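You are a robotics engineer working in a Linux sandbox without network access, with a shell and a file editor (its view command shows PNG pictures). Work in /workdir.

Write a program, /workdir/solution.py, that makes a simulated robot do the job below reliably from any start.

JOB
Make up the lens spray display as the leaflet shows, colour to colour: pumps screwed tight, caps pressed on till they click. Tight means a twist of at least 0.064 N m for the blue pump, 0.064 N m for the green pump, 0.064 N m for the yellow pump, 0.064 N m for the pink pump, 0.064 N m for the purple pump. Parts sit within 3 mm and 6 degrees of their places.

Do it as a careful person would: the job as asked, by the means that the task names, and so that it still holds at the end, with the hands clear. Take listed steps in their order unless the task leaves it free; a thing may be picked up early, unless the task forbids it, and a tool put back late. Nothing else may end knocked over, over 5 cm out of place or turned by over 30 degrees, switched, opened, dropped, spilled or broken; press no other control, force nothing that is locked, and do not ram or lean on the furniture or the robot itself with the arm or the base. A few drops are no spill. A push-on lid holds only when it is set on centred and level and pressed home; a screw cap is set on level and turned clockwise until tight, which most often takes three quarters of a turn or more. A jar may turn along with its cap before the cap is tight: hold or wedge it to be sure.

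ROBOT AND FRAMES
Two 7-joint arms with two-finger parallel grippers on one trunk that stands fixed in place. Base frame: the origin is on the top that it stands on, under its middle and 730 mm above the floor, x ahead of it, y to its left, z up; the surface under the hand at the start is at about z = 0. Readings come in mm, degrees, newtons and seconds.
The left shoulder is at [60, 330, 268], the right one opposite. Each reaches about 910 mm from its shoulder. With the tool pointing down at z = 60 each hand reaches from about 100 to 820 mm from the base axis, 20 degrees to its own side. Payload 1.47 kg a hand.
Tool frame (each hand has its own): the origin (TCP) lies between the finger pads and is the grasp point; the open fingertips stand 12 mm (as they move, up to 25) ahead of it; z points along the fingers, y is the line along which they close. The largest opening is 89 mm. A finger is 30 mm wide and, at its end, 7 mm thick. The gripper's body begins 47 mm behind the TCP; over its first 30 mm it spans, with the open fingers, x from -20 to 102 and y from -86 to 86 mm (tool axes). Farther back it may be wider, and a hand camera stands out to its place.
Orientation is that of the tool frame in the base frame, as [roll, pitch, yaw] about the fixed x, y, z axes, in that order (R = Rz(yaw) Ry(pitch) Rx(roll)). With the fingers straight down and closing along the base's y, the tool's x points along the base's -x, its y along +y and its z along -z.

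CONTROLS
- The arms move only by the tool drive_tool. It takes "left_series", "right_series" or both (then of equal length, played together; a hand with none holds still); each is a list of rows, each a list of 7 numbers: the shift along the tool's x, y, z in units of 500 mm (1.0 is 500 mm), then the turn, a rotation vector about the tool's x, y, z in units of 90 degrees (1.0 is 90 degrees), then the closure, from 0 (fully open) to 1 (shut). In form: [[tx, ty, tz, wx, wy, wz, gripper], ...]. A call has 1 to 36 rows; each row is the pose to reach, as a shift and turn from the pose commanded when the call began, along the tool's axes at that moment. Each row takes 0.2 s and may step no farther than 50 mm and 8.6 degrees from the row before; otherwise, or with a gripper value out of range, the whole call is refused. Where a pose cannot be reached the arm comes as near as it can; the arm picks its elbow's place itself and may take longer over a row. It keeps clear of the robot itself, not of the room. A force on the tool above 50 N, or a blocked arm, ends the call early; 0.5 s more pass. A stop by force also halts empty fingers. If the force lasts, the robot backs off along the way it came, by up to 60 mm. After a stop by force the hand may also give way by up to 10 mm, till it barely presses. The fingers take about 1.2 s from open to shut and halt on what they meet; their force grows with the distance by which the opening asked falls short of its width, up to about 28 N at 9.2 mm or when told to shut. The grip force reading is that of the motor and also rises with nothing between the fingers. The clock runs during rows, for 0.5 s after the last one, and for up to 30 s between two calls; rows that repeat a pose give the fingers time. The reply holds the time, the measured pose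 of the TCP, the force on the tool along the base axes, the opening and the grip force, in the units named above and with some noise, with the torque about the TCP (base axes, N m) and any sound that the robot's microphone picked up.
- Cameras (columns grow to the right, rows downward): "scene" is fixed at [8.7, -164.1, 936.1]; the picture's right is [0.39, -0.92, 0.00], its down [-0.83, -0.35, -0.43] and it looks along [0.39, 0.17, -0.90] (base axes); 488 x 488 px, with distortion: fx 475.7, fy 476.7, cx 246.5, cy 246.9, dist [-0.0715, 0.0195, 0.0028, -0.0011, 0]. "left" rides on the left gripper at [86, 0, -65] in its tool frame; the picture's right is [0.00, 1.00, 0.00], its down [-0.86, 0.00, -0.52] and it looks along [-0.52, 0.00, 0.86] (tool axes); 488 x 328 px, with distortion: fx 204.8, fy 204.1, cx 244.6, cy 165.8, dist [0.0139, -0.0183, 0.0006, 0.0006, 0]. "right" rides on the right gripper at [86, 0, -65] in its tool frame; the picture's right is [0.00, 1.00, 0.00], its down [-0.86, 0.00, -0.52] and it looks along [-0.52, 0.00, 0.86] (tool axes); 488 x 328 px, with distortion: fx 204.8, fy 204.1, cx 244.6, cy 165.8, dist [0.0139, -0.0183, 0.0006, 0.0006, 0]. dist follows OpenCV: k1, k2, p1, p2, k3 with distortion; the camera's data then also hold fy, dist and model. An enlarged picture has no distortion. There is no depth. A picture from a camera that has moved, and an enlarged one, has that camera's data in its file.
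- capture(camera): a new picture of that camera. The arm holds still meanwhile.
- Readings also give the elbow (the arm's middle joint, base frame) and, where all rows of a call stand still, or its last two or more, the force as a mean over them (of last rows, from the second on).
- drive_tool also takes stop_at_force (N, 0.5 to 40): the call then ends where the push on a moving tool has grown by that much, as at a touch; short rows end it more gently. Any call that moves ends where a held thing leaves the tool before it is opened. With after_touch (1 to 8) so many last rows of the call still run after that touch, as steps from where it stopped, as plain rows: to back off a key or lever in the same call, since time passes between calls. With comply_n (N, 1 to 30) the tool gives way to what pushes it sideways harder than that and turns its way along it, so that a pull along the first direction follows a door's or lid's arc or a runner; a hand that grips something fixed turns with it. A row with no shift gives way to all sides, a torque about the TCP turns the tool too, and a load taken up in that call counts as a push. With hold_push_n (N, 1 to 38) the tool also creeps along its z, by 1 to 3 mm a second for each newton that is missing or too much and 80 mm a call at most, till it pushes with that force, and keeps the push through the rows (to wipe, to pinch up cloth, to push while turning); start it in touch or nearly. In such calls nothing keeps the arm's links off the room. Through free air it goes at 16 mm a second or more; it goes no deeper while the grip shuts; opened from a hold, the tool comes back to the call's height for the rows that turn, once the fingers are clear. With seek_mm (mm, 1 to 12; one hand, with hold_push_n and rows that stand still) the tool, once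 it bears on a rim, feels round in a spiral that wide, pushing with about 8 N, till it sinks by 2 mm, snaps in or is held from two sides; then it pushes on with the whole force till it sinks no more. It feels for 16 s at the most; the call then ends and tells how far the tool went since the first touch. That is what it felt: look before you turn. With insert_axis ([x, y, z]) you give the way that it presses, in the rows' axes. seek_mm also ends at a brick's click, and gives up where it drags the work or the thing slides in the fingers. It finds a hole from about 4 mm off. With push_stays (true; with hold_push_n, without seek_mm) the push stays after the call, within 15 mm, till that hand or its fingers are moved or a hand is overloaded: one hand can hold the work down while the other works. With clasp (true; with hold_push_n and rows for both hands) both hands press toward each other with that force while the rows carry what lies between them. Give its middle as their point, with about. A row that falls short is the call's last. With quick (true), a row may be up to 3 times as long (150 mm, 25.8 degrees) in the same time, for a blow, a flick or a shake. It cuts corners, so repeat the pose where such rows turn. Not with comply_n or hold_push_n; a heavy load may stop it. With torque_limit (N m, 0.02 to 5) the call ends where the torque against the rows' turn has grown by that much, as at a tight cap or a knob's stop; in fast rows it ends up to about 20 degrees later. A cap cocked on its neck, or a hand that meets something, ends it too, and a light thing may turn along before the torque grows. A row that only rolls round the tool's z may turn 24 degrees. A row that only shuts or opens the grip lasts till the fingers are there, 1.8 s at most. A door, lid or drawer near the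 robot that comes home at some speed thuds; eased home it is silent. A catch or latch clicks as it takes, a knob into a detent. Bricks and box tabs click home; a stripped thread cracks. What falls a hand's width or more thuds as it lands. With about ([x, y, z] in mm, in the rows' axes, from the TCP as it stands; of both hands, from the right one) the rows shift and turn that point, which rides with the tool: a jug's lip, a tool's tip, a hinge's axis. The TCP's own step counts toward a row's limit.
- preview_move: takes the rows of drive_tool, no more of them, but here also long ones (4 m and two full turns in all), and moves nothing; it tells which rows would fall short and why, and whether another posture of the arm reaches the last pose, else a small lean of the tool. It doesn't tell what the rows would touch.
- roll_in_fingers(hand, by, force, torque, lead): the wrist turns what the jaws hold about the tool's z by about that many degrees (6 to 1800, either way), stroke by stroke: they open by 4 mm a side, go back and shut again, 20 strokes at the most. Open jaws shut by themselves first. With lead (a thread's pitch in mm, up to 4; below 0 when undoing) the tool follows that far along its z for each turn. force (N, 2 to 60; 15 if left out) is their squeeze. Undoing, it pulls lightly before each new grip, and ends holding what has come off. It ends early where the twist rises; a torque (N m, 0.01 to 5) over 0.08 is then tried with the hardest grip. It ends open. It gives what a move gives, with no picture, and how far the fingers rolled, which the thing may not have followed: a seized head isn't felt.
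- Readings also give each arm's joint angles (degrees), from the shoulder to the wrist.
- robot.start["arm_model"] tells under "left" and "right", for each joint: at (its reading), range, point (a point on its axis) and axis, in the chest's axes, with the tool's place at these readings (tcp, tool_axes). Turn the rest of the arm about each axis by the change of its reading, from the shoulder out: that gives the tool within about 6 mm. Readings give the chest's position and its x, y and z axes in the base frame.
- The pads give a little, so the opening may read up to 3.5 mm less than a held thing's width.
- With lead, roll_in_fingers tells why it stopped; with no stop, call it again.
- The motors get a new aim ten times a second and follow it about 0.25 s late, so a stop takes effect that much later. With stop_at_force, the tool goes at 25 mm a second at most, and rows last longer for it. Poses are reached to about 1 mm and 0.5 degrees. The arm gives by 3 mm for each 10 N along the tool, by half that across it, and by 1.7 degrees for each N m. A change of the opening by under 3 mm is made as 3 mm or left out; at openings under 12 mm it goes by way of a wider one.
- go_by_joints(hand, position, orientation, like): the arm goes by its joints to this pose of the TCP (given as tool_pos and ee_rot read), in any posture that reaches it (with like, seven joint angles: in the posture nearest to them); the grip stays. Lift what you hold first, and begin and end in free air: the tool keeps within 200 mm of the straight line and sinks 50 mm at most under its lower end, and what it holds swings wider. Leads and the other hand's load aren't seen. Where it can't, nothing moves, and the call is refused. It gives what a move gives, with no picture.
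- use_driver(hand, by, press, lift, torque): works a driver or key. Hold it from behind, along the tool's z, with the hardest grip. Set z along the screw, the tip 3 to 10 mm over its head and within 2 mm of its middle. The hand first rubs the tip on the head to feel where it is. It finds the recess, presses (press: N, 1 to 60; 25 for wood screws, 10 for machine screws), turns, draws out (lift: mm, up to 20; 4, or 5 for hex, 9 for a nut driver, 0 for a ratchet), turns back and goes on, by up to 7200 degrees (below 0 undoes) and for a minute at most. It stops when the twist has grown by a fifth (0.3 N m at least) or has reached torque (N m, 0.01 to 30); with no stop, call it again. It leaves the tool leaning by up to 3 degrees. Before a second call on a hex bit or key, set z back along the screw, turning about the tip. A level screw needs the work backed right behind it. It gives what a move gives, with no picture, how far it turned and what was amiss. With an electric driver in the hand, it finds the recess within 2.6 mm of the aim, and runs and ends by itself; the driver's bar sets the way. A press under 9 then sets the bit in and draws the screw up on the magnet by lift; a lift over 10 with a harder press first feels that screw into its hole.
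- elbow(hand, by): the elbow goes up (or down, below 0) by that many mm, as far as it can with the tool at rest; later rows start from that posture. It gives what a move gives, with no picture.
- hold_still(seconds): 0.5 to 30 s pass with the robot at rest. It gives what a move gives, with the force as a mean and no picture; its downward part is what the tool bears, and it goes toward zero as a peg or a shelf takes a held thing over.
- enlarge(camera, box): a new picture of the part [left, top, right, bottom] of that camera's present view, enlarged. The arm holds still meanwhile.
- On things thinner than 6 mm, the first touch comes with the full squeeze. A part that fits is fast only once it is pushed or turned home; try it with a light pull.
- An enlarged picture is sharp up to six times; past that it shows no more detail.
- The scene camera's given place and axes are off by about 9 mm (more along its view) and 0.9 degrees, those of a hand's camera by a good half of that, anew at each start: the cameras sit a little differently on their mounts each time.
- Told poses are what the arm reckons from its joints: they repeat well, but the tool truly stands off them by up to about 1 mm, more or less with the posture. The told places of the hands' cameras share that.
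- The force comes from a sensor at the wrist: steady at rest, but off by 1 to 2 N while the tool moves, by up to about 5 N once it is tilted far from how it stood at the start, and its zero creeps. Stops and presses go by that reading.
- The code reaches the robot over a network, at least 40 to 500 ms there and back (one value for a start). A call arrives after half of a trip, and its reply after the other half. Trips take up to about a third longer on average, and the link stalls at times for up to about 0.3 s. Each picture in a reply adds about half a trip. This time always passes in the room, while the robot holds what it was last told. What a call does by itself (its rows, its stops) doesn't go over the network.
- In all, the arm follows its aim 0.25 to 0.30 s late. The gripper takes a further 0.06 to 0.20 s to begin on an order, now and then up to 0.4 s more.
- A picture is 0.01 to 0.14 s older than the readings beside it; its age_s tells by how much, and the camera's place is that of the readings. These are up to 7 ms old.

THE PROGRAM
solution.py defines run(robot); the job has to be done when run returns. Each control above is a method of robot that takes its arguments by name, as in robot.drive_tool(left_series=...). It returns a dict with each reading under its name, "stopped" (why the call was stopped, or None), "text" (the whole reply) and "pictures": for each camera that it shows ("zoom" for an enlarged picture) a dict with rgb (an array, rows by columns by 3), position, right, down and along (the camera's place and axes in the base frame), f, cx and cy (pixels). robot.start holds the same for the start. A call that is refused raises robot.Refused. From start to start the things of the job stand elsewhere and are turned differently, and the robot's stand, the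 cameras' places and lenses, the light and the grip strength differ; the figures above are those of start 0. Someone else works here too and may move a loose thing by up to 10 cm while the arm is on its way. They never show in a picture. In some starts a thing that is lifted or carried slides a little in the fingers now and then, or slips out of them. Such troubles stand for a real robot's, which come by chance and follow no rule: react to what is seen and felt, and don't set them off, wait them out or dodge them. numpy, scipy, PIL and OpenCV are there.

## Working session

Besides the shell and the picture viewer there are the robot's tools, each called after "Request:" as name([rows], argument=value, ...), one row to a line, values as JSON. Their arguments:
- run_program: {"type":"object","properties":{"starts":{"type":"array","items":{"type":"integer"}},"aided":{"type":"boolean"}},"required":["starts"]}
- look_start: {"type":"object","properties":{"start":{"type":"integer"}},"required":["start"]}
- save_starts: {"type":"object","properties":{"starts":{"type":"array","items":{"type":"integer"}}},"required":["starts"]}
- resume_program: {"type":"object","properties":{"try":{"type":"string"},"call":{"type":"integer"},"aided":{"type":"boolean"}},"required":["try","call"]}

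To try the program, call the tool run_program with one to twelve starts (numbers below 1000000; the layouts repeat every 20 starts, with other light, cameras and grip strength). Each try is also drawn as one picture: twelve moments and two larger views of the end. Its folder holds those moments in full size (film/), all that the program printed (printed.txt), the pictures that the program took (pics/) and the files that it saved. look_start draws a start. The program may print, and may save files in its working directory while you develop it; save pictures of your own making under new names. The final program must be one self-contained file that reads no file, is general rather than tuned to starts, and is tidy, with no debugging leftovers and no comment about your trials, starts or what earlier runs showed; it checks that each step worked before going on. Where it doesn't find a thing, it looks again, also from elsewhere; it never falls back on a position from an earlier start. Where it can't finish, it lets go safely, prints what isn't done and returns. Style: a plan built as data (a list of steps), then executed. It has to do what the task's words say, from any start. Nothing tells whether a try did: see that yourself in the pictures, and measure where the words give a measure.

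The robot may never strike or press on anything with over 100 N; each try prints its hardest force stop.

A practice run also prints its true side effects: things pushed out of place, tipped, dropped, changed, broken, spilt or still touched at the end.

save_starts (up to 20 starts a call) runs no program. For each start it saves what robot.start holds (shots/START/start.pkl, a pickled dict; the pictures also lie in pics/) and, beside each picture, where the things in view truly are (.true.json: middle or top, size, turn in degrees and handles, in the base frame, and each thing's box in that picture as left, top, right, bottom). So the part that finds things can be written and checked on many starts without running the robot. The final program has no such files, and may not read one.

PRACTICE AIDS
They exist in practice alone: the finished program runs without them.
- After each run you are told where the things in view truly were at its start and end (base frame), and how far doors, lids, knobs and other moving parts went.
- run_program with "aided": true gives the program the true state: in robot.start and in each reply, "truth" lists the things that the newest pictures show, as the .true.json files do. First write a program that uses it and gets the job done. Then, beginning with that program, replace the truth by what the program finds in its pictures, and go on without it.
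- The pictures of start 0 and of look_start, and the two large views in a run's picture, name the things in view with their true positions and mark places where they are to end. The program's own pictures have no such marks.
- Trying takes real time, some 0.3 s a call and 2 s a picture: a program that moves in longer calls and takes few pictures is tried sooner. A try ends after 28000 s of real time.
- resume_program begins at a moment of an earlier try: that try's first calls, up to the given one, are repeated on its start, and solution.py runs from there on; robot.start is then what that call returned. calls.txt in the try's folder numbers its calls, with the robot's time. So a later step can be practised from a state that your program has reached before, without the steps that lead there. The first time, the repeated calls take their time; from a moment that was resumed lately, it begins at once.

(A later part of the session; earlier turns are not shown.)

```bash
cd /workdir; cat src/c_vision.py src/d_models.py
```

```text
# ---------------------------------------------------------------- pictures

# Hue, the difference in hue at which a tint has faded out, and the saturation at which it is full.
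TINTS = {"blue": (215, 26, 0.55), "green": (131, 45, 0.42), "yellow": (49, 14, 0.62), "pink": (334, 30, 0.38),
         "purple": (265, 32, 0.42), "wood": (28, 14, 0.35), "navy": (213, 26, 0.42)}
LAYERS = (*TINTS, "white", "dark", "any")


def twist(six):
    """A small move: three shifts and three turns."""
    return shift(*six[:3]) @ turn(*six[3:])


class View:
    """A picture from a hand's camera, split into layers that tell how well each pixel fits a tint."""

    def __init__(self, picture, hand, other_arm):
        self.hand, self.tool, self.width, self.other_arm = hand, hand.pose, hand.width, other_arm
        self.wide = "dist" in picture
        if hand.mount is None:
            told = shift(*picture["position"])
            told[:3, :3] = Rotation.from_matrix(
                np.transpose([picture[axis] for axis in ("right", "down", "along")])).as_matrix()
            hand.mount = inverse(self.tool) @ told
        self.focal, self.centre = picture["f"], np.array([picture["cx"], picture["cy"]])
        rgb = np.asarray(picture["rgb"], np.float32)
        if self.wide:
            lens = np.array([[self.focal, 0, picture["cx"]], [0, picture["fy"], picture["cy"]], [0, 0, 1]])
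            plain = np.array([[self.focal, 0, picture["cx"]], [0, self.focal, picture["cy"]], [0, 0, 1]])
            maps = cv2.initUndistortRectifyMap(lens, np.array(picture["dist"], float), None, plain,
                                               rgb.shape[1::-1], cv2.CV_32FC1)
            rgb = cv2.remap(rgb, *maps, cv2.INTER_CUBIC, borderMode=cv2.BORDER_REPLICATE).clip(0)
        rgb = cv2.GaussianBlur(rgb, (0, 0), 0.7) + 1
        if hand.cast is None:
            ratios = (rgb / rgb[..., 1:2])[rgb[..., 1] > 50]
            hand.cast = np.median(ratios[abs(ratios - 1).max(1) < 0.2], 0)
        self.rgb = rgb / hand.cast
        hue, saturation, value = cv2.split(cv2.cvtColor(self.rgb, cv2.COLOR_RGB2HSV))
        saturation *= value / (value + 3)
        layers = [np.clip(2 - 2 * abs(wrap(hue - middle)) / spread, 0, 1)
                  * np.clip((saturation / full - 0.35) / 0.65, 0, 1) for middle, spread, full in TINTS.values()]
        layers += [2.5 * np.log(self.rgb.min(2) + 8), -1.5 * np.log(value + 8), 4 * np.log(self.rgb.min(2) + 8)]
        self.layers = np.array(layers, np.float16)
        self.mask()

    @property
    def pose(self):
        return self.tool @ self.hand.mount

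    def pixels(self, local):
        """Where points in the camera's frame appear."""
        return self.centre + self.focal * local[..., :2] / np.maximum(local[..., 2:], 1)

    def mask(self, fingers=True):
        """Marks as blind the picture's rim, and what the other arm and the hand's own fingers hide."""
        blind = np.ones(self.rgb.shape[:2], np.uint8)
        blind[2:-2, 2:-2] = 0
        own = hand_spheres(round(self.width))
        own = own[(own[:, 3] < 11) & (abs(own[:, 0]) < 20) & fingers]
        local = apply(inverse(self.pose), np.vstack([apply(self.tool, own[:, :3]), self.other_arm[:, :3]]))
        for pixel, depth, radius in zip(self.pixels(local), local[:, 2], np.r_[own[:, 3], self.other_arm[:, 3]]):
            if depth > max(25, 2 * radius):
                cv2.circle(blind, pixel.round().astype(int).tolist(), int((radius + 1.5) * self.focal / depth), 1, -1)
        self.blind = blind.astype(bool)

    def cells(self, pixels):
        """The rows and columns nearest to the pixels."""
        height, width = self.blind.shape
        return (np.clip(pixels[..., 1] + 0.5, 0, height - 1).astype(int),
                np.clip(pixels[..., 0] + 0.5, 0, width - 1).astype(int))

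    def sees(self, points, solids=()):
        """Which points lie in the picture with nothing in front of them."""
        seen = ~self.blind[self.cells(self.pixels(apply(inverse(self.pose), points)))]
        seen[seen] = unhidden(self.pose[:3, 3], points[seen], solids)
        return seen

    def box_round(self, points):
        """The part of the picture, of its own shape, that holds the points."""
        pixels, size = self.pixels(apply(inverse(self.pose), points)), np.array(self.blind.shape[::-1])
        half = size / 2 * np.clip(((np.ptp(pixels, axis=0) + 16) / size).max(), 1 / 6, 1)
        middle = np.clip((pixels.min(0) + pixels.max(0)) / 2, half, size - half)
        return np.r_[middle - half, middle + half].round().astype(int).tolist()


def unhidden(eyes, points, solids):
    """Which lines of sight from the eyes to the points pass all the solids."""
    eyes, points = np.broadcast_arrays(eyes, points)
    seen = np.ones(len(points), bool)
    if not len(points):
        return seen
    start, sight = eyes.mean(0), (points - eyes).mean(0)
    spread = max(norm(eyes - start).max(), norm(points - start - sight).max())
    for pose, half, is_round in solids:
        aside = pose[:3, 3] - start
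        aside -= sight * np.clip(aside @ sight / (sight @ sight), 0, 1)
        if norm(aside) < spread + norm(half) and seen.any():
            to_solid, half = inverse(pose), half - 1
            eye = apply(to_solid, eyes[seen])
            rays = apply(to_solid, points[seen]) - eye + 1e-9
            faces = (np.array([[-half], [half]]) - eye) / rays
            enter, leave = np.maximum(faces.min(0).max(1), 0), np.minimum(faces.max(0).min(1), 1 - 2 / norm(rays))
            passes = enter > leave
            if is_round:
                nearest = np.clip(-(eye * rays)[:, :2].sum(1) / norm(rays[:, :2]) ** 2, enter, leave)
                passes |= norm((eye + nearest[:, None] * rays)[:, :2]) > half[0]
            seen[seen] = passes
    return seen


# ---------------------------------------------------------------- outlines

@dataclass
class Edges:
    """Points on the edges of a shape. An edge shows where its own face is seen and the face beyond it is not."""
    point: np.ndarray
    along: np.ndarray
    face: np.ndarray
    beyond: np.ndarray
    layer: np.ndarray

    def __add__(self, other):
        return Edges(*(np.concatenate(pair) for pair in zip(vars(self).values(), vars(other).values())))

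    def above(self, z):
        return Edges(*(values[self.point[:, 2] > z] for values in vars(self).values()))

    def moved(self, pose):
        turned = (v @ pose[:3, :3].T for v in (self.along, self.face, self.beyond))
        return Edges(apply(pose, self.point), *turned, self.layer)

    def shown(self, view, poses, solids=()):
        """The edge points that show at each of the poses: which pose, which point, its place in the camera's
        frame and the way out of its face in the picture."""
        to_camera = inverse(view.pose) @ poses
        eyes = inverse(to_camera)[:, :3, 3]
        own = eyes @ self.face.T > (self.point * self.face).sum(1)
        which, index = np.nonzero(own & (eyes @ self.beyond.T < (self.point * self.beyond).sum(1)))
        local = np.einsum("nab,nb->na", to_camera[which, :3, :3], self.point[index]) + to_camera[which, :3, 3]
        seen = view.sees(apply(view.pose, local), solids)
        which, index, local = which[seen], index[seen], local[seen]
        out = np.cross(local, np.einsum("nab,nb->na", to_camera[which, :3, :3], self.along[index]))[:, :2]
        return which, index, local, out / (norm(out)[:, None] + 1e-9)


def edge(a, b, face, beyond, tint, spacing):
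    """The edge from a to b, which runs anticlockwise round its face."""
    count = max(1, round(norm(b - a) / spacing))
    points = a + (np.arange(count)[:, None] + 0.5) / count * (b - a)
    return Edges(points, *(np.tile(v, (count, 1)) for v in ((b - a) / norm(b - a), face, beyond)),
                 np.full(count, LAYERS.index(tint)))


def joined(parts):
    return sum(parts[1:], parts[0])


def mark(corners, z, tint, spacing=5):
    """A patch of a tint that faces up."""
    up, ring = np.array([0, 0, 1.0]), np.c_[corners, np.full(len(corners), z)]
    return joined([edge(a, b, up, -up, tint, spacing) for a, b in zip(ring, np.roll(ring, -1, 0))])


def prism(corners, low, high, tint, spacing=4, ends="both"):
    """An upright prism; ends tells which of its rims are free: "low", "high", "both" or "none"."""
    up = np.array([0, 0, 1.0])
    foot, top = (np.c_[corners, np.full(len(corners), z)] for z in (low, high))
    sides = np.cross(foot - np.roll(foot, 1, 0), up)
    sides /= norm(sides)[:, None]
    lines = [(foot[k - 1], top[k - 1], sides[k - 1], sides[k]) for k in range(len(foot))]
    lines += [(top[k - 1], top[k], up, sides[k]) for k in range(len(foot)) if ends in ("high", "both")]
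    lines += [(foot[k], foot[k - 1], -up, sides[k]) for k in range(len(foot)) if ends in ("low", "both")]
    return joined([edge(a, b, one, two, tint, spacing) + edge(b, a, two, one, tint, spacing)
                   for a, b, one, two in lines])


def circle(radius, x=0.0, y=0.0, count=16):
    angles = np.arange(count) * 2 * np.pi / count
    return np.c_[np.cos(angles), np.sin(angles)] * radius * (1 + 3.3 / count ** 2) + (x, y)


def oblong(length, width, x=0.0, y=0.0):
    return np.array([(1, -1), (1, 1), (-1, 1), (-1, -1)]) * (length / 2, width / 2) + (x, y)


# ---------------------------------------------------------------- matching outlines to pictures

def drop(inner, outer, layer):
    """How much a layer falls across an edge; a face of any tint may as well be the darker side."""
    return np.clip(np.where(layer == LAYERS.index("any"), abs(inner - outer), inner - outer), -1, 1)


def likeness(views, edges, poses, solids=(), give=1.5):
    """For each pose, how well the outline fits the pictures, from 0 to 1. It may be off by give mm."""
    total, weight = np.zeros(len(poses)), np.zeros(len(poses))
    for view in views:
        which, index, local, out = edges.shown(view, poses, solids)
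        scale = view.focal / norm(local)
        pixels, step = view.pixels(local), out * np.maximum(1.2, give * scale)[:, None]
        inner, outer = view.cells(pixels - step), view.cells(pixels + 1.5 * step)
        layer = edges.layer[index]
        contrast = drop(view.layers[(layer, *inner)], view.layers[(layer, *outer)], layer)
        worth = np.minimum(scale, 2) ** 2 * ~view.blind[outer]
        total += np.bincount(which, contrast * worth, len(poses))
        weight += np.bincount(which, worth, len(poses))
    return total / (weight + 8)


def sightings(view, edges, pose, reach, solids=()):
    """Looks for each edge within reach mm of where it should be. For those that are found: the model's point,
    the normal of the plane of sight on which it lies, in the camera's frame, and how sure that is in mm."""
    _, index, local, out = edges.shown(view, pose[None], solids)
    scale = view.focal / norm(local)
    step = np.maximum(0.4, reach * scale / 10)
    pixels = view.pixels(local)[:, None] + out[:, None] * (step[:, None] * np.arange(-15, 16))[..., None]
    if not len(index):
        return np.zeros((0, 3)), np.zeros((0, 3)), np.zeros(0)
    colours = cv2.remap(view.rgb, pixels.astype(np.float32), None, cv2.INTER_LINEAR, borderMode=cv2.BORDER_REPLICATE)
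    slope = norm(gaussian_filter1d(colours, 1.0, axis=1, order=1))[:, 4:-4]
    cells = view.cells(pixels)
    layer = edges.layer[index][:, None]
    tint, blind = view.layers[(layer, *cells)].astype(float), view.blind[cells]
    fall = drop(tint[:, :-8], tint[:, 8:], layer).clip(0) * ~(blind[:, :-8] | blind[:, 8:])
    peak = (slope[:, 1:-1] >= slope[:, :-2]) & (slope[:, 1:-1] > slope[:, 2:])
    merit = peak * (fall * np.sqrt(slope))[:, 1:-1] * (1 - 0.005 * np.arange(-10, 11) ** 2)
    rows, best = np.arange(len(index)), merit.argmax(1) + 1
    before, here, after = (slope[rows, best + k] for k in (-1, 0, 1))
    offset = best - 11 + 0.5 * (before - after) / np.minimum(before - 2 * here + after, -1e-9)
    found = (merit.max(1) > 0) & (fall[rows, best] > 0.15)
    place = (pixels[:, 15] + out * (step * offset)[:, None] - view.centre)[found] / view.focal
    planes = np.c_[out[found], -(out[found] * place).sum(1)]
    return edges.point[index[found]], planes / norm(planes)[:, None], np.hypot(0.35 / scale[found], 0.12)


def misfit(view, pose, points, planes):
    """How far the points are off their planes of sight, and how that changes with a twist of the thing
    and with a twist of the camera."""
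    to_camera = inverse(view.pose) @ pose
    local, normals = apply(to_camera, points), planes @ to_camera[:3, :3]
    return ((local * planes).sum(1), np.c_[normals, np.radians(np.cross(points, normals))],
            -np.c_[planes, np.radians(np.cross(local, planes))])


def settle(gaps, slopes, spread, play, done):
    """The change that best closes the gaps, outliers aside. Play tells how far each unknown may lie from
    its first guess, and done how far it has gone already."""
    play, change = np.maximum(play, 1e-4), np.zeros(len(play))
    for _ in range(6):
        weights = 1 / (spread ** 2 + (gaps + slopes @ change) ** 2)
        change = np.linalg.solve((slopes.T * weights) @ slopes + np.diag(play ** -2),
                                 -(slopes.T * weights) @ gaps - done / play ** 2)
    return change


def fit(views, edges, pose, play, reaches=(6, 4, 2.5, 1.5), solids=()):
    """Moves the pose till the outline lies on the edges in the pictures."""
    done = np.zeros(6)
    for reach in reaches:
        rows = []
        for view in views:
            points, planes, spread = sightings(view, edges, pose, reach, solids)
            rows.append((*misfit(view, pose, points, planes)[:2], np.hypot(spread, reach / 8)))
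        change = settle(*map(np.concatenate, zip(*rows)), np.array(play, float), done)
        pose, done = pose @ twist(change), done + change
    return pose


GRID = 4.0
TABLE_X, TABLE_Y = np.arange(-40, 760, GRID), np.arange(-560, 560, GRID)


def plan_view(views, tint, z, solids=()):
    """How much the views agree that there is a tint at this height, over the whole table."""
    points = np.stack(np.meshgrid(TABLE_X, TABLE_Y, [z]), -1).reshape(-1, 3)
    total, weight = np.zeros(len(points)), np.zeros(len(points))
    for view in views:
        seen = view.sees(points, solids)
        local = apply(inverse(view.pose), points[seen])
        worth = (view.focal / norm(local)) ** 2 * ((view.pose[2, 3] - z) / norm(local)) ** 2
        total[seen] += worth * view.layers[(LAYERS.index(tint), *view.cells(view.pixels(local)))]
        weight[seen] += worth
    return (total / (weight + 0.02)).reshape(len(TABLE_Y), -1).astype(np.float32)


def spots(plan, length, width, count, rim=10):
    """The level poses at which an oblong of this size stands out most in a plan view."""
    span = np.arange(-(n := int((length / 2 + width / 2 + rim) / GRID)), n + 1) * GRID
    x, y = np.meshgrid(span, span)
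    yaws = np.arange(0, 180, 180 if length == width else 4)
    scores = []
    for angle in np.radians(yaws):
        out = np.maximum(abs(x * np.cos(angle) + y * np.sin(angle)) - length / 2,
                         abs(y * np.cos(angle) - x * np.sin(angle)) - width / 2)
        inner, outer = out <= 0, (out > 0) & (out <= rim)
        scores.append(cv2.filter2D(plan, -1, inner / inner.sum() - 0.6 * outer / outer.sum()))
    best = np.max(scores, 0)
    rows, columns = np.nonzero((best == cv2.dilate(best, np.ones((7, 7)))) & (best > 0.05))
    order = np.argsort(-best[rows, columns])[:count]
    yaw = yaws[np.argmax(scores, 0)]
    return [flat(TABLE_X[c], TABLE_Y[r], yaw[r, c]) for r, c in zip(rows[order], columns[order])]


# ---------------------------------------------------------------- the things

# A part's z is its axis. Its origin is the middle of its foot; for a pump, of its collar's foot.
BOTTLE_HEIGHT = 77.0
SHOULDER = 66.0
COLLAR_HEIGHT = 16.0
COLLAR_RADIUS = 11.4
PUMP_HEIGHT = 34.0
TUBE_LENGTH = 48.5
BLOCK_HEIGHT = 28.0
HOLDER_HEIGHT = 56.0
CARD_HEIGHT = 160.0

# Places in the block's frame.
POCKETS = {colour: shift(50.0 * (k - 2), -12, 8) for k, colour in enumerate(COLOURS)}
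SLOT = shift(0, 27, 8)

LEAFLET_SHEET = shift(z=5.5) @ turn(x=60)


def post(radius, low, high):
    return shift(), (-radius, -radius, low), (radius, radius, high), True


# What each kind of thing fills: the frame of each piece, and its low and high corners.
BULK = {
    "block": [(shift(), (-130, -40, 0), (130, 40, BLOCK_HEIGHT))],
    "holder": [(shift(), (-135, -22, 0), (135, 22, HOLDER_HEIGHT))],
    "stand": [(shift(), (-110, -20, 0), (110, 20, 20))],
    "card": [(shift(), (-100, -1.5, 0), (100, 1.5, CARD_HEIGHT))],
    "leaflet": [(LEAFLET_SHEET, (-210, 0, -8), (210, 297, 0)), (shift(), (-210, 30, 0), (210, 193, 40)),
                (shift(), (-210, 90, 0), (210, 193, 150))],
    "bottle": [(shift(), (-14, -14, 0), (14, 14, SHOULDER)), post(7.8, SHOULDER, BOTTLE_HEIGHT)],
    "pump": [post(COLLAR_RADIUS, 0, COLLAR_HEIGHT), post(7.5, 0, PUMP_HEIGHT), post(1.5, -TUBE_LENGTH, 0)],
    "cap": [post(10, 0, 24)],
}


def rod(radius, low, high, tint, ends="both", spacing=4):
    return prism(circle(radius, count=28 if radius > 9 else 16 if radius > 3 else 8), low, high, tint, spacing, ends)


@lru_cache(maxsize=None)
def outline(kind, colour=None, filled=(), pale="white"):
    """The edges by which a thing is known in pictures. Filled names the pockets that hold their bottles;
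    pale is the tint in which a pump's white parts show."""
    if kind == "block":
        parts = [prism(oblong(260, 80), 0, BLOCK_HEIGHT, "wood", 16),
                 mark(oblong(203, 4.4, *SLOT[:2, 3]), BLOCK_HEIGHT, "dark", 8)]
        for tint, pocket in POCKETS.items():
            parts += [outline("bottle", tint).moved(pocket).above(BLOCK_HEIGHT + 2) if tint in filled
                      else mark(oblong(29, 29, *pocket[:2, 3]), BLOCK_HEIGHT, "dark", 4),
                      mark(oblong(29, 9, pocket[0, 3], -33.5), BLOCK_HEIGHT, tint, 6)]
    elif kind == "holder":
        parts = [mark(circle(3, 55 * k, count=8), HOLDER_HEIGHT, "dark") for k in range(-2, 3)]
        parts.append(prism(oblong(270, 44), 0, HOLDER_HEIGHT, "wood", 12))
    elif kind == "stand":
        parts = [prism(oblong(220, 40), 0, 20, "wood", 10)]
    elif kind == "card":
        face = joined([mark(oblong(200, 48, 0, 136), 1.5, "navy", 6), mark(oblong(200, 92, 0, 66), 1.5, "white", 12),
                       mark(circle(18, -21, 80), 1.5, "dark"), mark(circle(18, 21, 80), 1.5, "dark")]).moved(turn(x=90))
        parts = [face, face.moved(turn(z=180)), mark(oblong(200, 3), CARD_HEIGHT, "white", 8)]
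    elif kind == "leaflet":
        parts = [mark(oblong(420, 297, 0, 148.5), 0, "white", 12).moved(LEAFLET_SHEET)]
    elif kind == "bottle":
        corners = np.vstack([apply(turn(z=90 * k), [(13.8, 12.2, 0), (12.2, 13.8, 0)])[:, :2] for k in range(4)])
        label = mark(oblong(19.6, 32.4), 14.05, "white", 4).moved(shift(z=41.8) @ turn(x=90))
        parts = [prism(corners, 0.8, 64.5, colour, 5), rod(7.8, 70, BOTTLE_HEIGHT, colour, "high"),
                 mark(circle(5.3), BOTTLE_HEIGHT, "dark")] + [label.moved(turn(z=90 * k)) for k in range(4)]
    elif kind == "pump":
        parts = [rod(COLLAR_RADIUS, 0, COLLAR_HEIGHT, colour), rod(7.2, 16.5, 21, pale, "high"),
                 rod(6.6, 24, PUMP_HEIGHT - 0.3, pale), rod(1.5, -TUBE_LENGTH, -5, pale, "low", 8)]
    else:
        parts = [rod(10, 0, 24, colour)]
    return joined(parts)


CAP_MOUTH = mark(circle(8.3), 0, "dark").moved(turn(x=180))
CAP_FLIPPED = shift(z=24) @ turn(x=180)


def finger_edges(width):
    """Those edges of the two open fingers that stand out against the background."""
    tip, pad, (x, y, _) = fingertip(width), width / 2, np.eye(3)
    lines = [((15, pad + 6.3, tip - 1.4), (15, pad + 2.7, tip - 1.4), x, 0.5),
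             ((15, pad + 7, tip - 11), (15, pad + 7, tip - 3), x, 1.5),
             ((10, pad, tip - 2), (-10, pad, tip - 2), -y, 3), ((-15, pad, tip - 6), (-15, pad, tip - 26), -y, 3)]
    mirror = np.array([1, -1, 1])
    lines += [(b * mirror, a * mirror, face * mirror, spacing) for a, b, face, spacing in lines]
    return joined([edge(np.array(a), np.array(b), face, -face, "dark", spacing) for a, b, face, spacing in lines])


@dataclass(eq=False)
class Thing:
    kind: str
    colour: str = None
    pose: np.ndarray = None
    base: object = None         # what it is fixed to, and so moves with
    lost: bool = True           # whether it has to be looked for
    searches: int = 0           # how often it has been looked for in vain
    failed: tuple = ()          # the tool's poses at which taking it went wrong
    filled: tuple = ()          # of the block: the pockets that hold their bottles

    def __str__(self):
        return f"{self.colour or ''} {self.kind}".strip()

    @property
    def edges(self):
        return outline(self.kind, self.colour, self.filled)

    @property
    def corners(self):
        """The corners of its bulk, in its own frame."""
        return np.vstack([apply(frame, list(product(*zip(low, high)))) for frame, low, high, *_ in BULK[self.kind]])

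    def solids(self, pose=None):
        pose = self.pose if pose is None else pose
        return [] if pose is None else [box(pose @ frame, *shape) for frame, *shape in BULK[self.kind]]

    def spheres(self):
        """Small spheres along the edges of its bulk, in its own frame."""
        points = []
        for corners in self.corners.reshape(-1, 8, 3):
            for a, b in ((a, a + step) for a in range(8) for step in (1, 2, 4) if not a & step):
                points += list(np.linspace(corners[a], corners[b], int(norm(corners[a] - corners[b]) / 14) + 2))
        points = np.unique(np.round(points, 1), axis=0)
        return np.c_[points, np.zeros(len(points))]
```

```bash
cd /workdir; cat src/e_finding.py src/f_bench.py
```

```text
# ---------------------------------------------------------------- finding things

ON_TABLE = (20, 20, 0, 0, 0, 20)


@dataclass
class Stance:
    """A way in which a part can rest: its pose over a spot of the table, the height at which its colour shows,
    and the turns that differ."""
    rest: np.ndarray
    height: float
    yaws: range


STANCES = {
    "bottle": [Stance(shift(), 66, range(0, 90, 15)), Stance(shift(-14, 0, 14) @ turn(y=90), 24, range(0, 360, 10))],
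    "pump": [Stance(shift(-8, 0, COLLAR_RADIUS) @ turn(y=90), 12, range(0, 360, 10)),
             Stance(shift(z=HOLDER_HEIGHT), HOLDER_HEIGHT + 8, range(1)),
             Stance(shift(-8, 0, 15.1) @ turn(y=104.6), 13, range(0, 360, 10))],
    "cap": [Stance(shift(), 14, range(1)), Stance(shift(-12, 0, 10) @ turn(y=90), 12, range(0, 180, 15))],
}


def around(pose, far, step, yaws=(0,)):
    """Level poses on a grid round a pose."""
    span = np.arange(-far, far + step / 2, step)
    return np.array([pose @ shift(x, y) for x, y in product(span, span)])[:, None] @ [turn(z=yaw) for yaw in yaws]


def match(views, edges, guesses, play=ON_TABLE, solids=(), give=3.0):
    """Fits the outline, beginning at the best of the guesses; gives how well it then fits, and its pose."""
    guesses = np.reshape(guesses, (-1, 4, 4))
    rough = [view for view in views if view.wide] or views
    scores = likeness(rough, edges, guesses, solids, give)
    if scores.max() < 0.06:
        return 0.0, guesses[0]
    pose = fit(views, edges, guesses[scores.argmax()], play, (2 * give, give, 2, 1.5), solids)
    return likeness(views, edges, pose[None], solids)[0], pose


def best(matches):
    return max(matches, key=lambda found: found[0], default=(0.0, None))


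def calibrate(views):
    """Finds how the cameras sit on the hands, from how they see the block and the open fingers; gives the
    block's pose."""
    edges, seen = outline("block"), []
    guesses = np.reshape([around(spot, 15, 5, (0, 180)) for spot in block_spots(views)], (-1, 4, 4))
    if not len(guesses):
        raise Trouble("the block is not found")
    block = guesses[likeness([view for view in views if view.wide], edges, guesses, give=5).argmax()]
    for view in views:
        score, pose = match([view], edges, around(block, 20, 5, (-3, 0, 3)), (20, 20, 10, 1.5, 1.5, 20))
        if score > 0.5:
            seen.append((view, *sightings(view, edges, pose, 2)))
    hands = list(dict.fromkeys(view.hand for view in views))
    if any(sum(view.hand is hand for view, *_ in seen) < 2 for hand in hands):
        raise Trouble("the block is not seen well enough")
    play = np.r_[50, 50, 0.2, 0, 0, 50, np.tile((6, 6, 6, 0.6, 0.6, 0.6), len(hands))]
    done = np.zeros(len(play))
    for view in views:
        view.mask(fingers=False)
    for reach in (0, 0, 6, 4, 2, 1.5):
        fingers = [(view, *sightings(view, finger_edges(view.width), view.tool, reach)) for view in views if reach]
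        rows = []
        for k, (view, points, planes, spread) in enumerate(seen + fingers):
            on_block = k < len(seen)
            gaps, by_thing, by_camera = misfit(view, block if on_block else view.tool, points, planes)
            slopes = np.hstack([by_thing * on_block] + [by_camera * (hand is view.hand) for hand in hands])
            rows.append((gaps, slopes, np.hypot(spread, 3 if on_block else reach / 8)))
        change = settle(*map(np.concatenate, zip(*rows)), play, done)
        done, block = done + change, block @ twist(change[:6])
        for hand, step in zip(hands, change[6:].reshape(-1, 6)):
            hand.mount = hand.mount @ twist(step)
    for view in views:
        view.mask()
    return block


def block_spots(views):
    return spots(plan_view(views, "wood", BLOCK_HEIGHT - 8), 260, 80, 4)


def find_block(views, block, solids):
    return best(match(views, block.edges, around(spot, 15, 5, (0, 180)), solids=solids, give=4)
                for spot in block_spots(views))


def find_holder(views):
    plan = plan_view(views, "wood", HOLDER_HEIGHT)
    return best(match(views, outline("holder"), around(spot, 8, 4), give=4) for spot in spots(plan, 270, 44, 3))


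def find_card(views):
    """The card in its stand, by the stand's wood or by the card's dark band."""
    guesses = spots(plan_view(views, "wood", 4), 220, 40, 10) + spots(plan_view(views, "navy", 136), 200, 24, 2)
    return best(match(views, outline("card"), around(spot @ shift(z=3), 24, 8, (-4, 0, 4)), (20, 20, 0, 2, 0, 20), give=4)
                for spot in guesses)


def find_leaflets(views):
    """The leaflets that lean at the back of the table."""
    guesses = around(shift(550, 0), 0, 1, (-94, -90, -86)).reshape(1, -1, 4, 4)
    guesses = (np.array([shift(x, y) for x in range(-120, 130, 10) for y in range(-300, 760, 12)])[:, None] @ guesses)
    guesses = guesses.reshape(-1, 4, 4)
    scores = likeness([view for view in views if view.wide], outline("leaflet"), guesses, give=7)
    found = []
    for _ in range(2):
        score, pose = best(match(views, outline("leaflet"), guesses[k], give=8) for k in np.argsort(-scores)[:6])
        if score > 0.4:
            found.append(pose)
        scores[abs(guesses[:, 1, 3] - pose[1, 3]) < 400] = -1
    return found


def find_clutter(views, known, leaflets):
    """Solids over the wooden racks that are no part of this job. A rack by a leaflet holds tall things."""
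    plan = np.minimum(plan_view(views, "wood", 8), plan_view(views, "wood", 24)) > 0.5
    x, y = np.meshgrid(TABLE_X, TABLE_Y)
    points = np.stack([x, y, np.full(x.shape, 10)], -1)
    plan &= (x > 120) & (y > -380)
    for pose, half, _ in known:
        plan &= (abs(apply(inverse(pose), points)) > half + 22).any(-1)
    plan = cv2.morphologyEx(plan.astype(np.uint8), cv2.MORPH_CLOSE, np.ones((13, 3)))
    racks = [((TABLE_X[c] - 6, TABLE_Y[r] - 6), (TABLE_X[c + w - 1] + 6, TABLE_Y[r + h - 1] + 6))
             for c, r, w, h, area in cv2.connectedComponentsWithStats(plan)[2][1:] if area > 100 and h > 20]
    solids = []
    for (left, near), (right, far) in racks:
        far += 300 * (far > TABLE_Y[-5])
        tall = any(abs(pose[0, 3] - right) < 45 for pose in leaflets)
        solids.append(box(shift(), (left, near, 0), (right, far, HOLDER_HEIGHT if tall else 32)))
        if tall:
            solids.append(box(shift(), (left, near + 20, 0), (right + 20, far, 175)))
    if len(racks) > 1:
        solids.append(box(shift(), (*np.min([low for low, _ in racks], 0), 0), (*np.max([high for _, high in racks], 0), 15)))
    return solids


def find_part(views, part, solids, others):
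    """The best match for a part, away from the other things of its colour."""
    rough = [view for view in views if view.wide] or views
    found = []
    for stance in STANCES[part.kind]:
        if best(found)[0] > 0.6:
            break
        edges = part.edges.moved(stance.rest)
        for spot in spots(plan_view(rough, part.colour, stance.height, solids), 22, 22, 6):
            score, pose = match(views, edges, around(spot, 3, 3, stance.yaws), ON_TABLE, solids, 2.5)
            if not any(inside(other.solids(), apply(pose, (0, 0, stance.height)), 4) for other in others):
                found.append((score, pose @ stance.rest))
            if best(found)[0] > 0.6:
                break
    score, pose = best(found)
    if part.kind == "cap" and score:
        mouths = likeness(views, CAP_MOUTH, np.array([pose, pose @ CAP_FLIPPED]), solids)
        if mouths[1] > mouths[0] + 0.25 * (lean(pose) < 45):
            pose = pose @ CAP_FLIPPED
    return score, pose


def is_lying_pump(thing):
    return thing.kind == "pump" and lean(thing.pose) > 45 and thing.pose[2, 3] < 20


def match_in_place(views, thing, solids):
    """Fits a thing that has moved little, and only over the table. Whether a lying pump has tipped onto its head
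    shows only from two sides."""
    ground = flat(*thing.pose[:2, 3], heading(thing.pose[:, 2]))
    rests = [inverse(ground) @ thing.pose]
    if is_lying_pump(thing) and len({view.hand for view in views}) > 1:
        rests += [shift(8) @ stance.rest for stance in STANCES["pump"] if 5 < abs(lean(stance.rest) - lean(thing.pose)) < 45]
    spin = 0 if thing.kind in ("pump", "cap") and abs(thing.pose[2, 2]) > 0.7 else 5
    found = []
    for k, rest in enumerate(rests):
        score, pose = match(views, thing.edges.moved(rest), around(ground, 6, 2), (5, 5, 0, 0, 0, spin), solids, 2)
        found.append((score - 0.04 * k, pose @ rest))
    return best(found)


def match_in_hand(views, part, tool, grasp, solids):
    """The grasp as it is now. Between the pads a part can slide and tip; that is believed only if it shows clearly."""
    pivot = grasp.copy()
    pivot[:3, 3] = 0, 0, apply(grasp, (0, 0, 18))[2]
    edges, held = outline(part.kind, part.colour, pale="any").moved(inverse(pivot)), tool @ inverse(grasp) @ pivot

    def moves(shifts, turns):
        places = np.array([held @ shift(x, 0, z) for x, z in product(shifts, shifts)])
        return (places[:, None] @ [turn(y=angle) for angle in turns]).reshape(-1, 4, 4)

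    same = likeness(views, edges, moves(np.arange(-1, 1.1, 0.5), (-1.5, 0, 1.5)), solids, 0.8).max()
    guesses = moves(np.arange(-9, 9.1, 1.2), range(-21, 22, 3))
    poses = np.array([fit(views, edges, guesses[k], (3, 0.3, 3, 0.4, 6, 0.4), (1.5, 1, 0.7), solids)
                      for k in np.argsort(-likeness(views, edges, guesses, give=0.8))[:5]])
    scores = likeness(views, edges, poses, solids, 0.8)
    slid = scores.max() > max(0.4, same + 0.1)
    return pivot @ inverse(poses[scores.argmax()]) @ tool if slid else grasp


def inside(solids, point, margin=0.0):
    return any((abs(apply(inverse(pose), point)) < half + margin).all() for pose, half, _ in solids)


# ---------------------------------------------------------------- the bench

HOVER = 100.0
SURE, LIKELY, UNLIKELY = 0.45, 0.33, 0.15

# The arms keep over these till the table has been looked at, and over the last on every way through the air.
UNSEEN = [box(shift(), (x, -600, 0), (900, 900, z)) for x, z in ((100, 170), (520, 215), (590, 275))]
LOOSE_THINGS = box(shift(), (100, -450, 0), (700, 450, 85))


def lookout(x, y, z, yaw, tilt):
    """The tool's pose that puts its camera at a place."""
    return shift(x, y, z) @ aim(yaw, tilt) @ shift(*-CAMERA_PLACE)


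PARKING = {"left": lookout(330, 400, 400, -90, 10), "right": lookout(330, -400, 400, 90, 10)}
LOOKOUTS = {"left": [(480, 130, 420, -15, 22), (330, 60, 370, -70, 22), (190, 130, 370, 25, 22)],
            "right": [(190, -130, 370, -25, 22), (330, -90, 370, 70, 22), (480, -170, 420, 15, 22)]}


class Bench:
    """The two hands, and what is known of the things on the table."""

    def __init__(self, robot):
        self.link = Link(robot)
        self.hands = [Hand(self.link, name) for name in HANDS]
        self.block, self.holder, self.card = Thing("block"), Thing("holder"), Thing("card")
        self.stand = Thing("stand", base=self.card, lost=False)
        self.parts = {(kind, colour): Thing(kind, colour) for kind in ("bottle", "pump", "cap") for colour in COLOURS}
        self.things = [self.block, self.holder, self.card, self.stand, *self.parts.values()]
        self.fixtures = MAST + PEDESTALS + UNSEEN
        self.surveyed = False
        self.holder_home = None     # where the holder stood before it was slid aside
        self.done = set()           # the parts that are fitted for good, and the other steps that are over
        self.tours = 0
        self.rng = np.random.default_rng(0)
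        for hand in self.hands:
            space = Space(hand.arm, self.fixtures, NO_ARM, FULL_OPENING)
            hand.parking = space.postures([PARKING[hand.name]], hand.joints)[0]

    def solids(self, *without):
        """All that is in the way, but for the things named and those in the hands."""
        without += tuple(hand.load for hand in self.hands)
        return self.fixtures + [solid for thing in self.things if thing not in without for solid in thing.solids()]

    def move(self, thing, pose):
        """Notes a thing's new pose, and moves along what is fixed to it."""
        for rider in self.riders(thing):
            rider.pose = pose @ inverse(thing.pose) @ rider.pose
        thing.pose, thing.lost, thing.searches = pose, False, 0

    def riders(self, thing):
        return [rider for rider in self.things if rider.base is thing]

    def put_on_block(self, part):
        part.base = self.block
        self.block.filled = tuple(rider.colour for rider in self.riders(self.block) if rider.kind == "bottle")

    def take_off_block(self, part):
        part.base, part.lost = None, True
        self.block.filled = tuple(rider.colour for rider in self.riders(self.block) if rider.kind == "bottle")
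        self.done.discard(part)

    def other(self, hand):
        return self.hands[hand is self.hands[0]]

    # ---- ways through the air

    def space(self, hand, width, *without):
        """The room of a hand while the other is parked."""
        other = self.other(hand)
        return Space(hand.arm, self.solids(*without), other.spheres(other.parking), width)

    def go(self, hand, postures):
        """Takes the arm, with its load, to the first of the postures that it can get to."""
        other, load, upright = self.other(hand), None, None
        if hand.load:
            load = hand.load.spheres()
            load[:, :3] = apply(inverse(hand.grasp), load[:, :3])
            if hand.load.kind in ("bottle", "card") and lean(hand.load_pose) < 15:
                upright = hand.grasp[2, :3]
        space = Space(hand.arm, self.solids() + [LOOSE_THINGS], other.spheres(other.joints), hand.width, load)
        for posture in postures[:3]:
            route = space.route(hand.joints, posture, self.rng, upright)
            if route is not None:
                for joints in route[1:]:
                    expect_free(hand.swing(joints))
                return
        raise Trouble(f"the {hand.name} arm finds no way there")

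    def is_parked(self, hand):
        return abs(hand.joints - hand.parking).max() < 10

    def park(self, hand):
        if not self.is_parked(hand):
            self.go(hand, [hand.parking])

    def travel(self, hand, postures):
        self.park(self.other(hand))
        self.go(hand, postures)

    def nearer_first(self, *poses):
        """The hands, the one on the side of the poses first; the one at work is a little ahead."""
        y = np.mean([pose[1, 3] for pose in poses])
        return sorted(self.hands, key=lambda hand: 60 * self.is_parked(hand) - hand.arm.side * y)

    # ---- looking

    def look(self, hand, *close_ups):
        """A picture from the hand, and an enlarged one round each set of points."""
        wide = self.view(hand, self.link.call("capture", camera=hand.name)["pictures"][hand.name])
        return [wide] + [self.enlarge(hand, wide.box_round(points)) for points in close_ups]

    def look_with_both(self, hand, points):
        return self.look(hand, points) + self.look(self.other(hand), points)

    def enlarge(self, hand, part):
        return self.view(hand, self.link.call("enlarge", camera=hand.name, box=part)["pictures"]["zoom"])

    def view(self, hand, picture):
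        other = self.other(hand)
        return View(picture, hand, other.spheres(other.joints))

    def tour(self):
        """Takes each hand round its lookouts, placed a little otherwise each time, and gives the views from each."""
        spread = np.array([30, 30, 15, 15, 4]) * (self.tours > 0)
        self.tours += 1
        for hand in self.hands:
            if hand.load:
                continue
            if hand.width < FULL_OPENING - 3:
                hand.grip(FULL_OPENING)
            space = self.space(hand, FULL_OPENING)
            for place in (*LOOKOUTS[hand.name], None):
                if place is None:
                    self.park(hand)
                else:
                    postures = space.postures([lookout(*place + spread * self.rng.uniform(-1, 1, 5))], hand.joints)
                    if not len(postures):
                        continue
                    (self.travel if self.surveyed else self.go)(hand, postures)
                yield self.look(hand) + [self.enlarge(hand, part) for part in ([0, 0, 298, 200], [190, 0, 488, 200])]

    def find(self, thing, views):
        """The best match for a thing anywhere in the views; it counts for less if they show little of it."""
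        if thing.kind == "block":
            score, pose = find_block(views, thing, self.hiders(thing, *self.riders(thing)))
        elif thing.kind == "holder":
            score, pose = find_holder(views)
        elif thing.kind == "card":
            score, pose = find_card(views)
        else:
            others = [part for part in self.parts.values() if part.colour == thing.colour and not part.lost]
            score, pose = find_part(views, thing, self.hiders(thing), [part for part in others if part is not thing])
        if score:
            score *= min(1, 3 * max(view.sees(apply(pose, thing.edges.point)).mean() for view in views))
        return score, pose

    def hiders(self, *without):
        """All that can stand in a line of sight, but for the things named."""
        held = [hand for hand in self.hands if hand.load and hand.load not in without]
        return self.solids(*without) + [solid for hand in held for solid in hand.load.solids(hand.load_pose)]

    def refind(self, thing, views, least=LIKELY, trust=LIKELY):
        """Fits a thing anew where it was. If it fits less than least there, looks for it all over the views.
        A new pose is taken only if it fits better than trust."""
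        score, pose = match_in_place(views, thing, self.hiders(thing)) if thing.pose is not None else (0.0, None)
        if score < least:
            (score, pose), least = self.find(thing, views), max(least, trust)
        if score > trust:
            self.move(thing, pose)
        thing.lost = score < least
        return score

    def watch(self, views, *besides):
        """Follows the loose things that are near and in plain view, since someone may have moved them."""
        wide = views[0]
        for thing in self.things:
            if thing.base or thing.lost or thing in (*besides, self.stand, *(hand.load for hand in self.hands)):
                continue
            corners = apply(thing.pose, thing.corners)
            near = norm(corners - wide.pose[:3, 3]).min() < 330
            if near and wide.sees(corners, self.hiders(thing, *self.riders(thing))).mean() > 0.8:
                self.refind(thing, views, UNLIKELY, SURE)

    def search(self, wanted):
        """Goes round the lookouts till the wanted things are found, and those that turn out to have moved too."""
        given_up = [thing for thing in self.things if thing.lost and thing not in wanted]
        for thing in wanted:
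            thing.searches += 1
        views = []
        for more in self.tour():
            views = views[-6:] + more
            self.watch(more)
            lost = [thing for thing in self.things if thing.lost and thing not in given_up]
            for thing in lost:
                least = SURE if thing.searches < 2 else LIKELY
                if len(views) > 3:
                    self.refind(thing, views, least, least)
            if not any(thing.lost for thing in lost):
                break


def expect_free(reply):
    if reply["stopped"]:
        raise Trouble(reply["stopped"])
```

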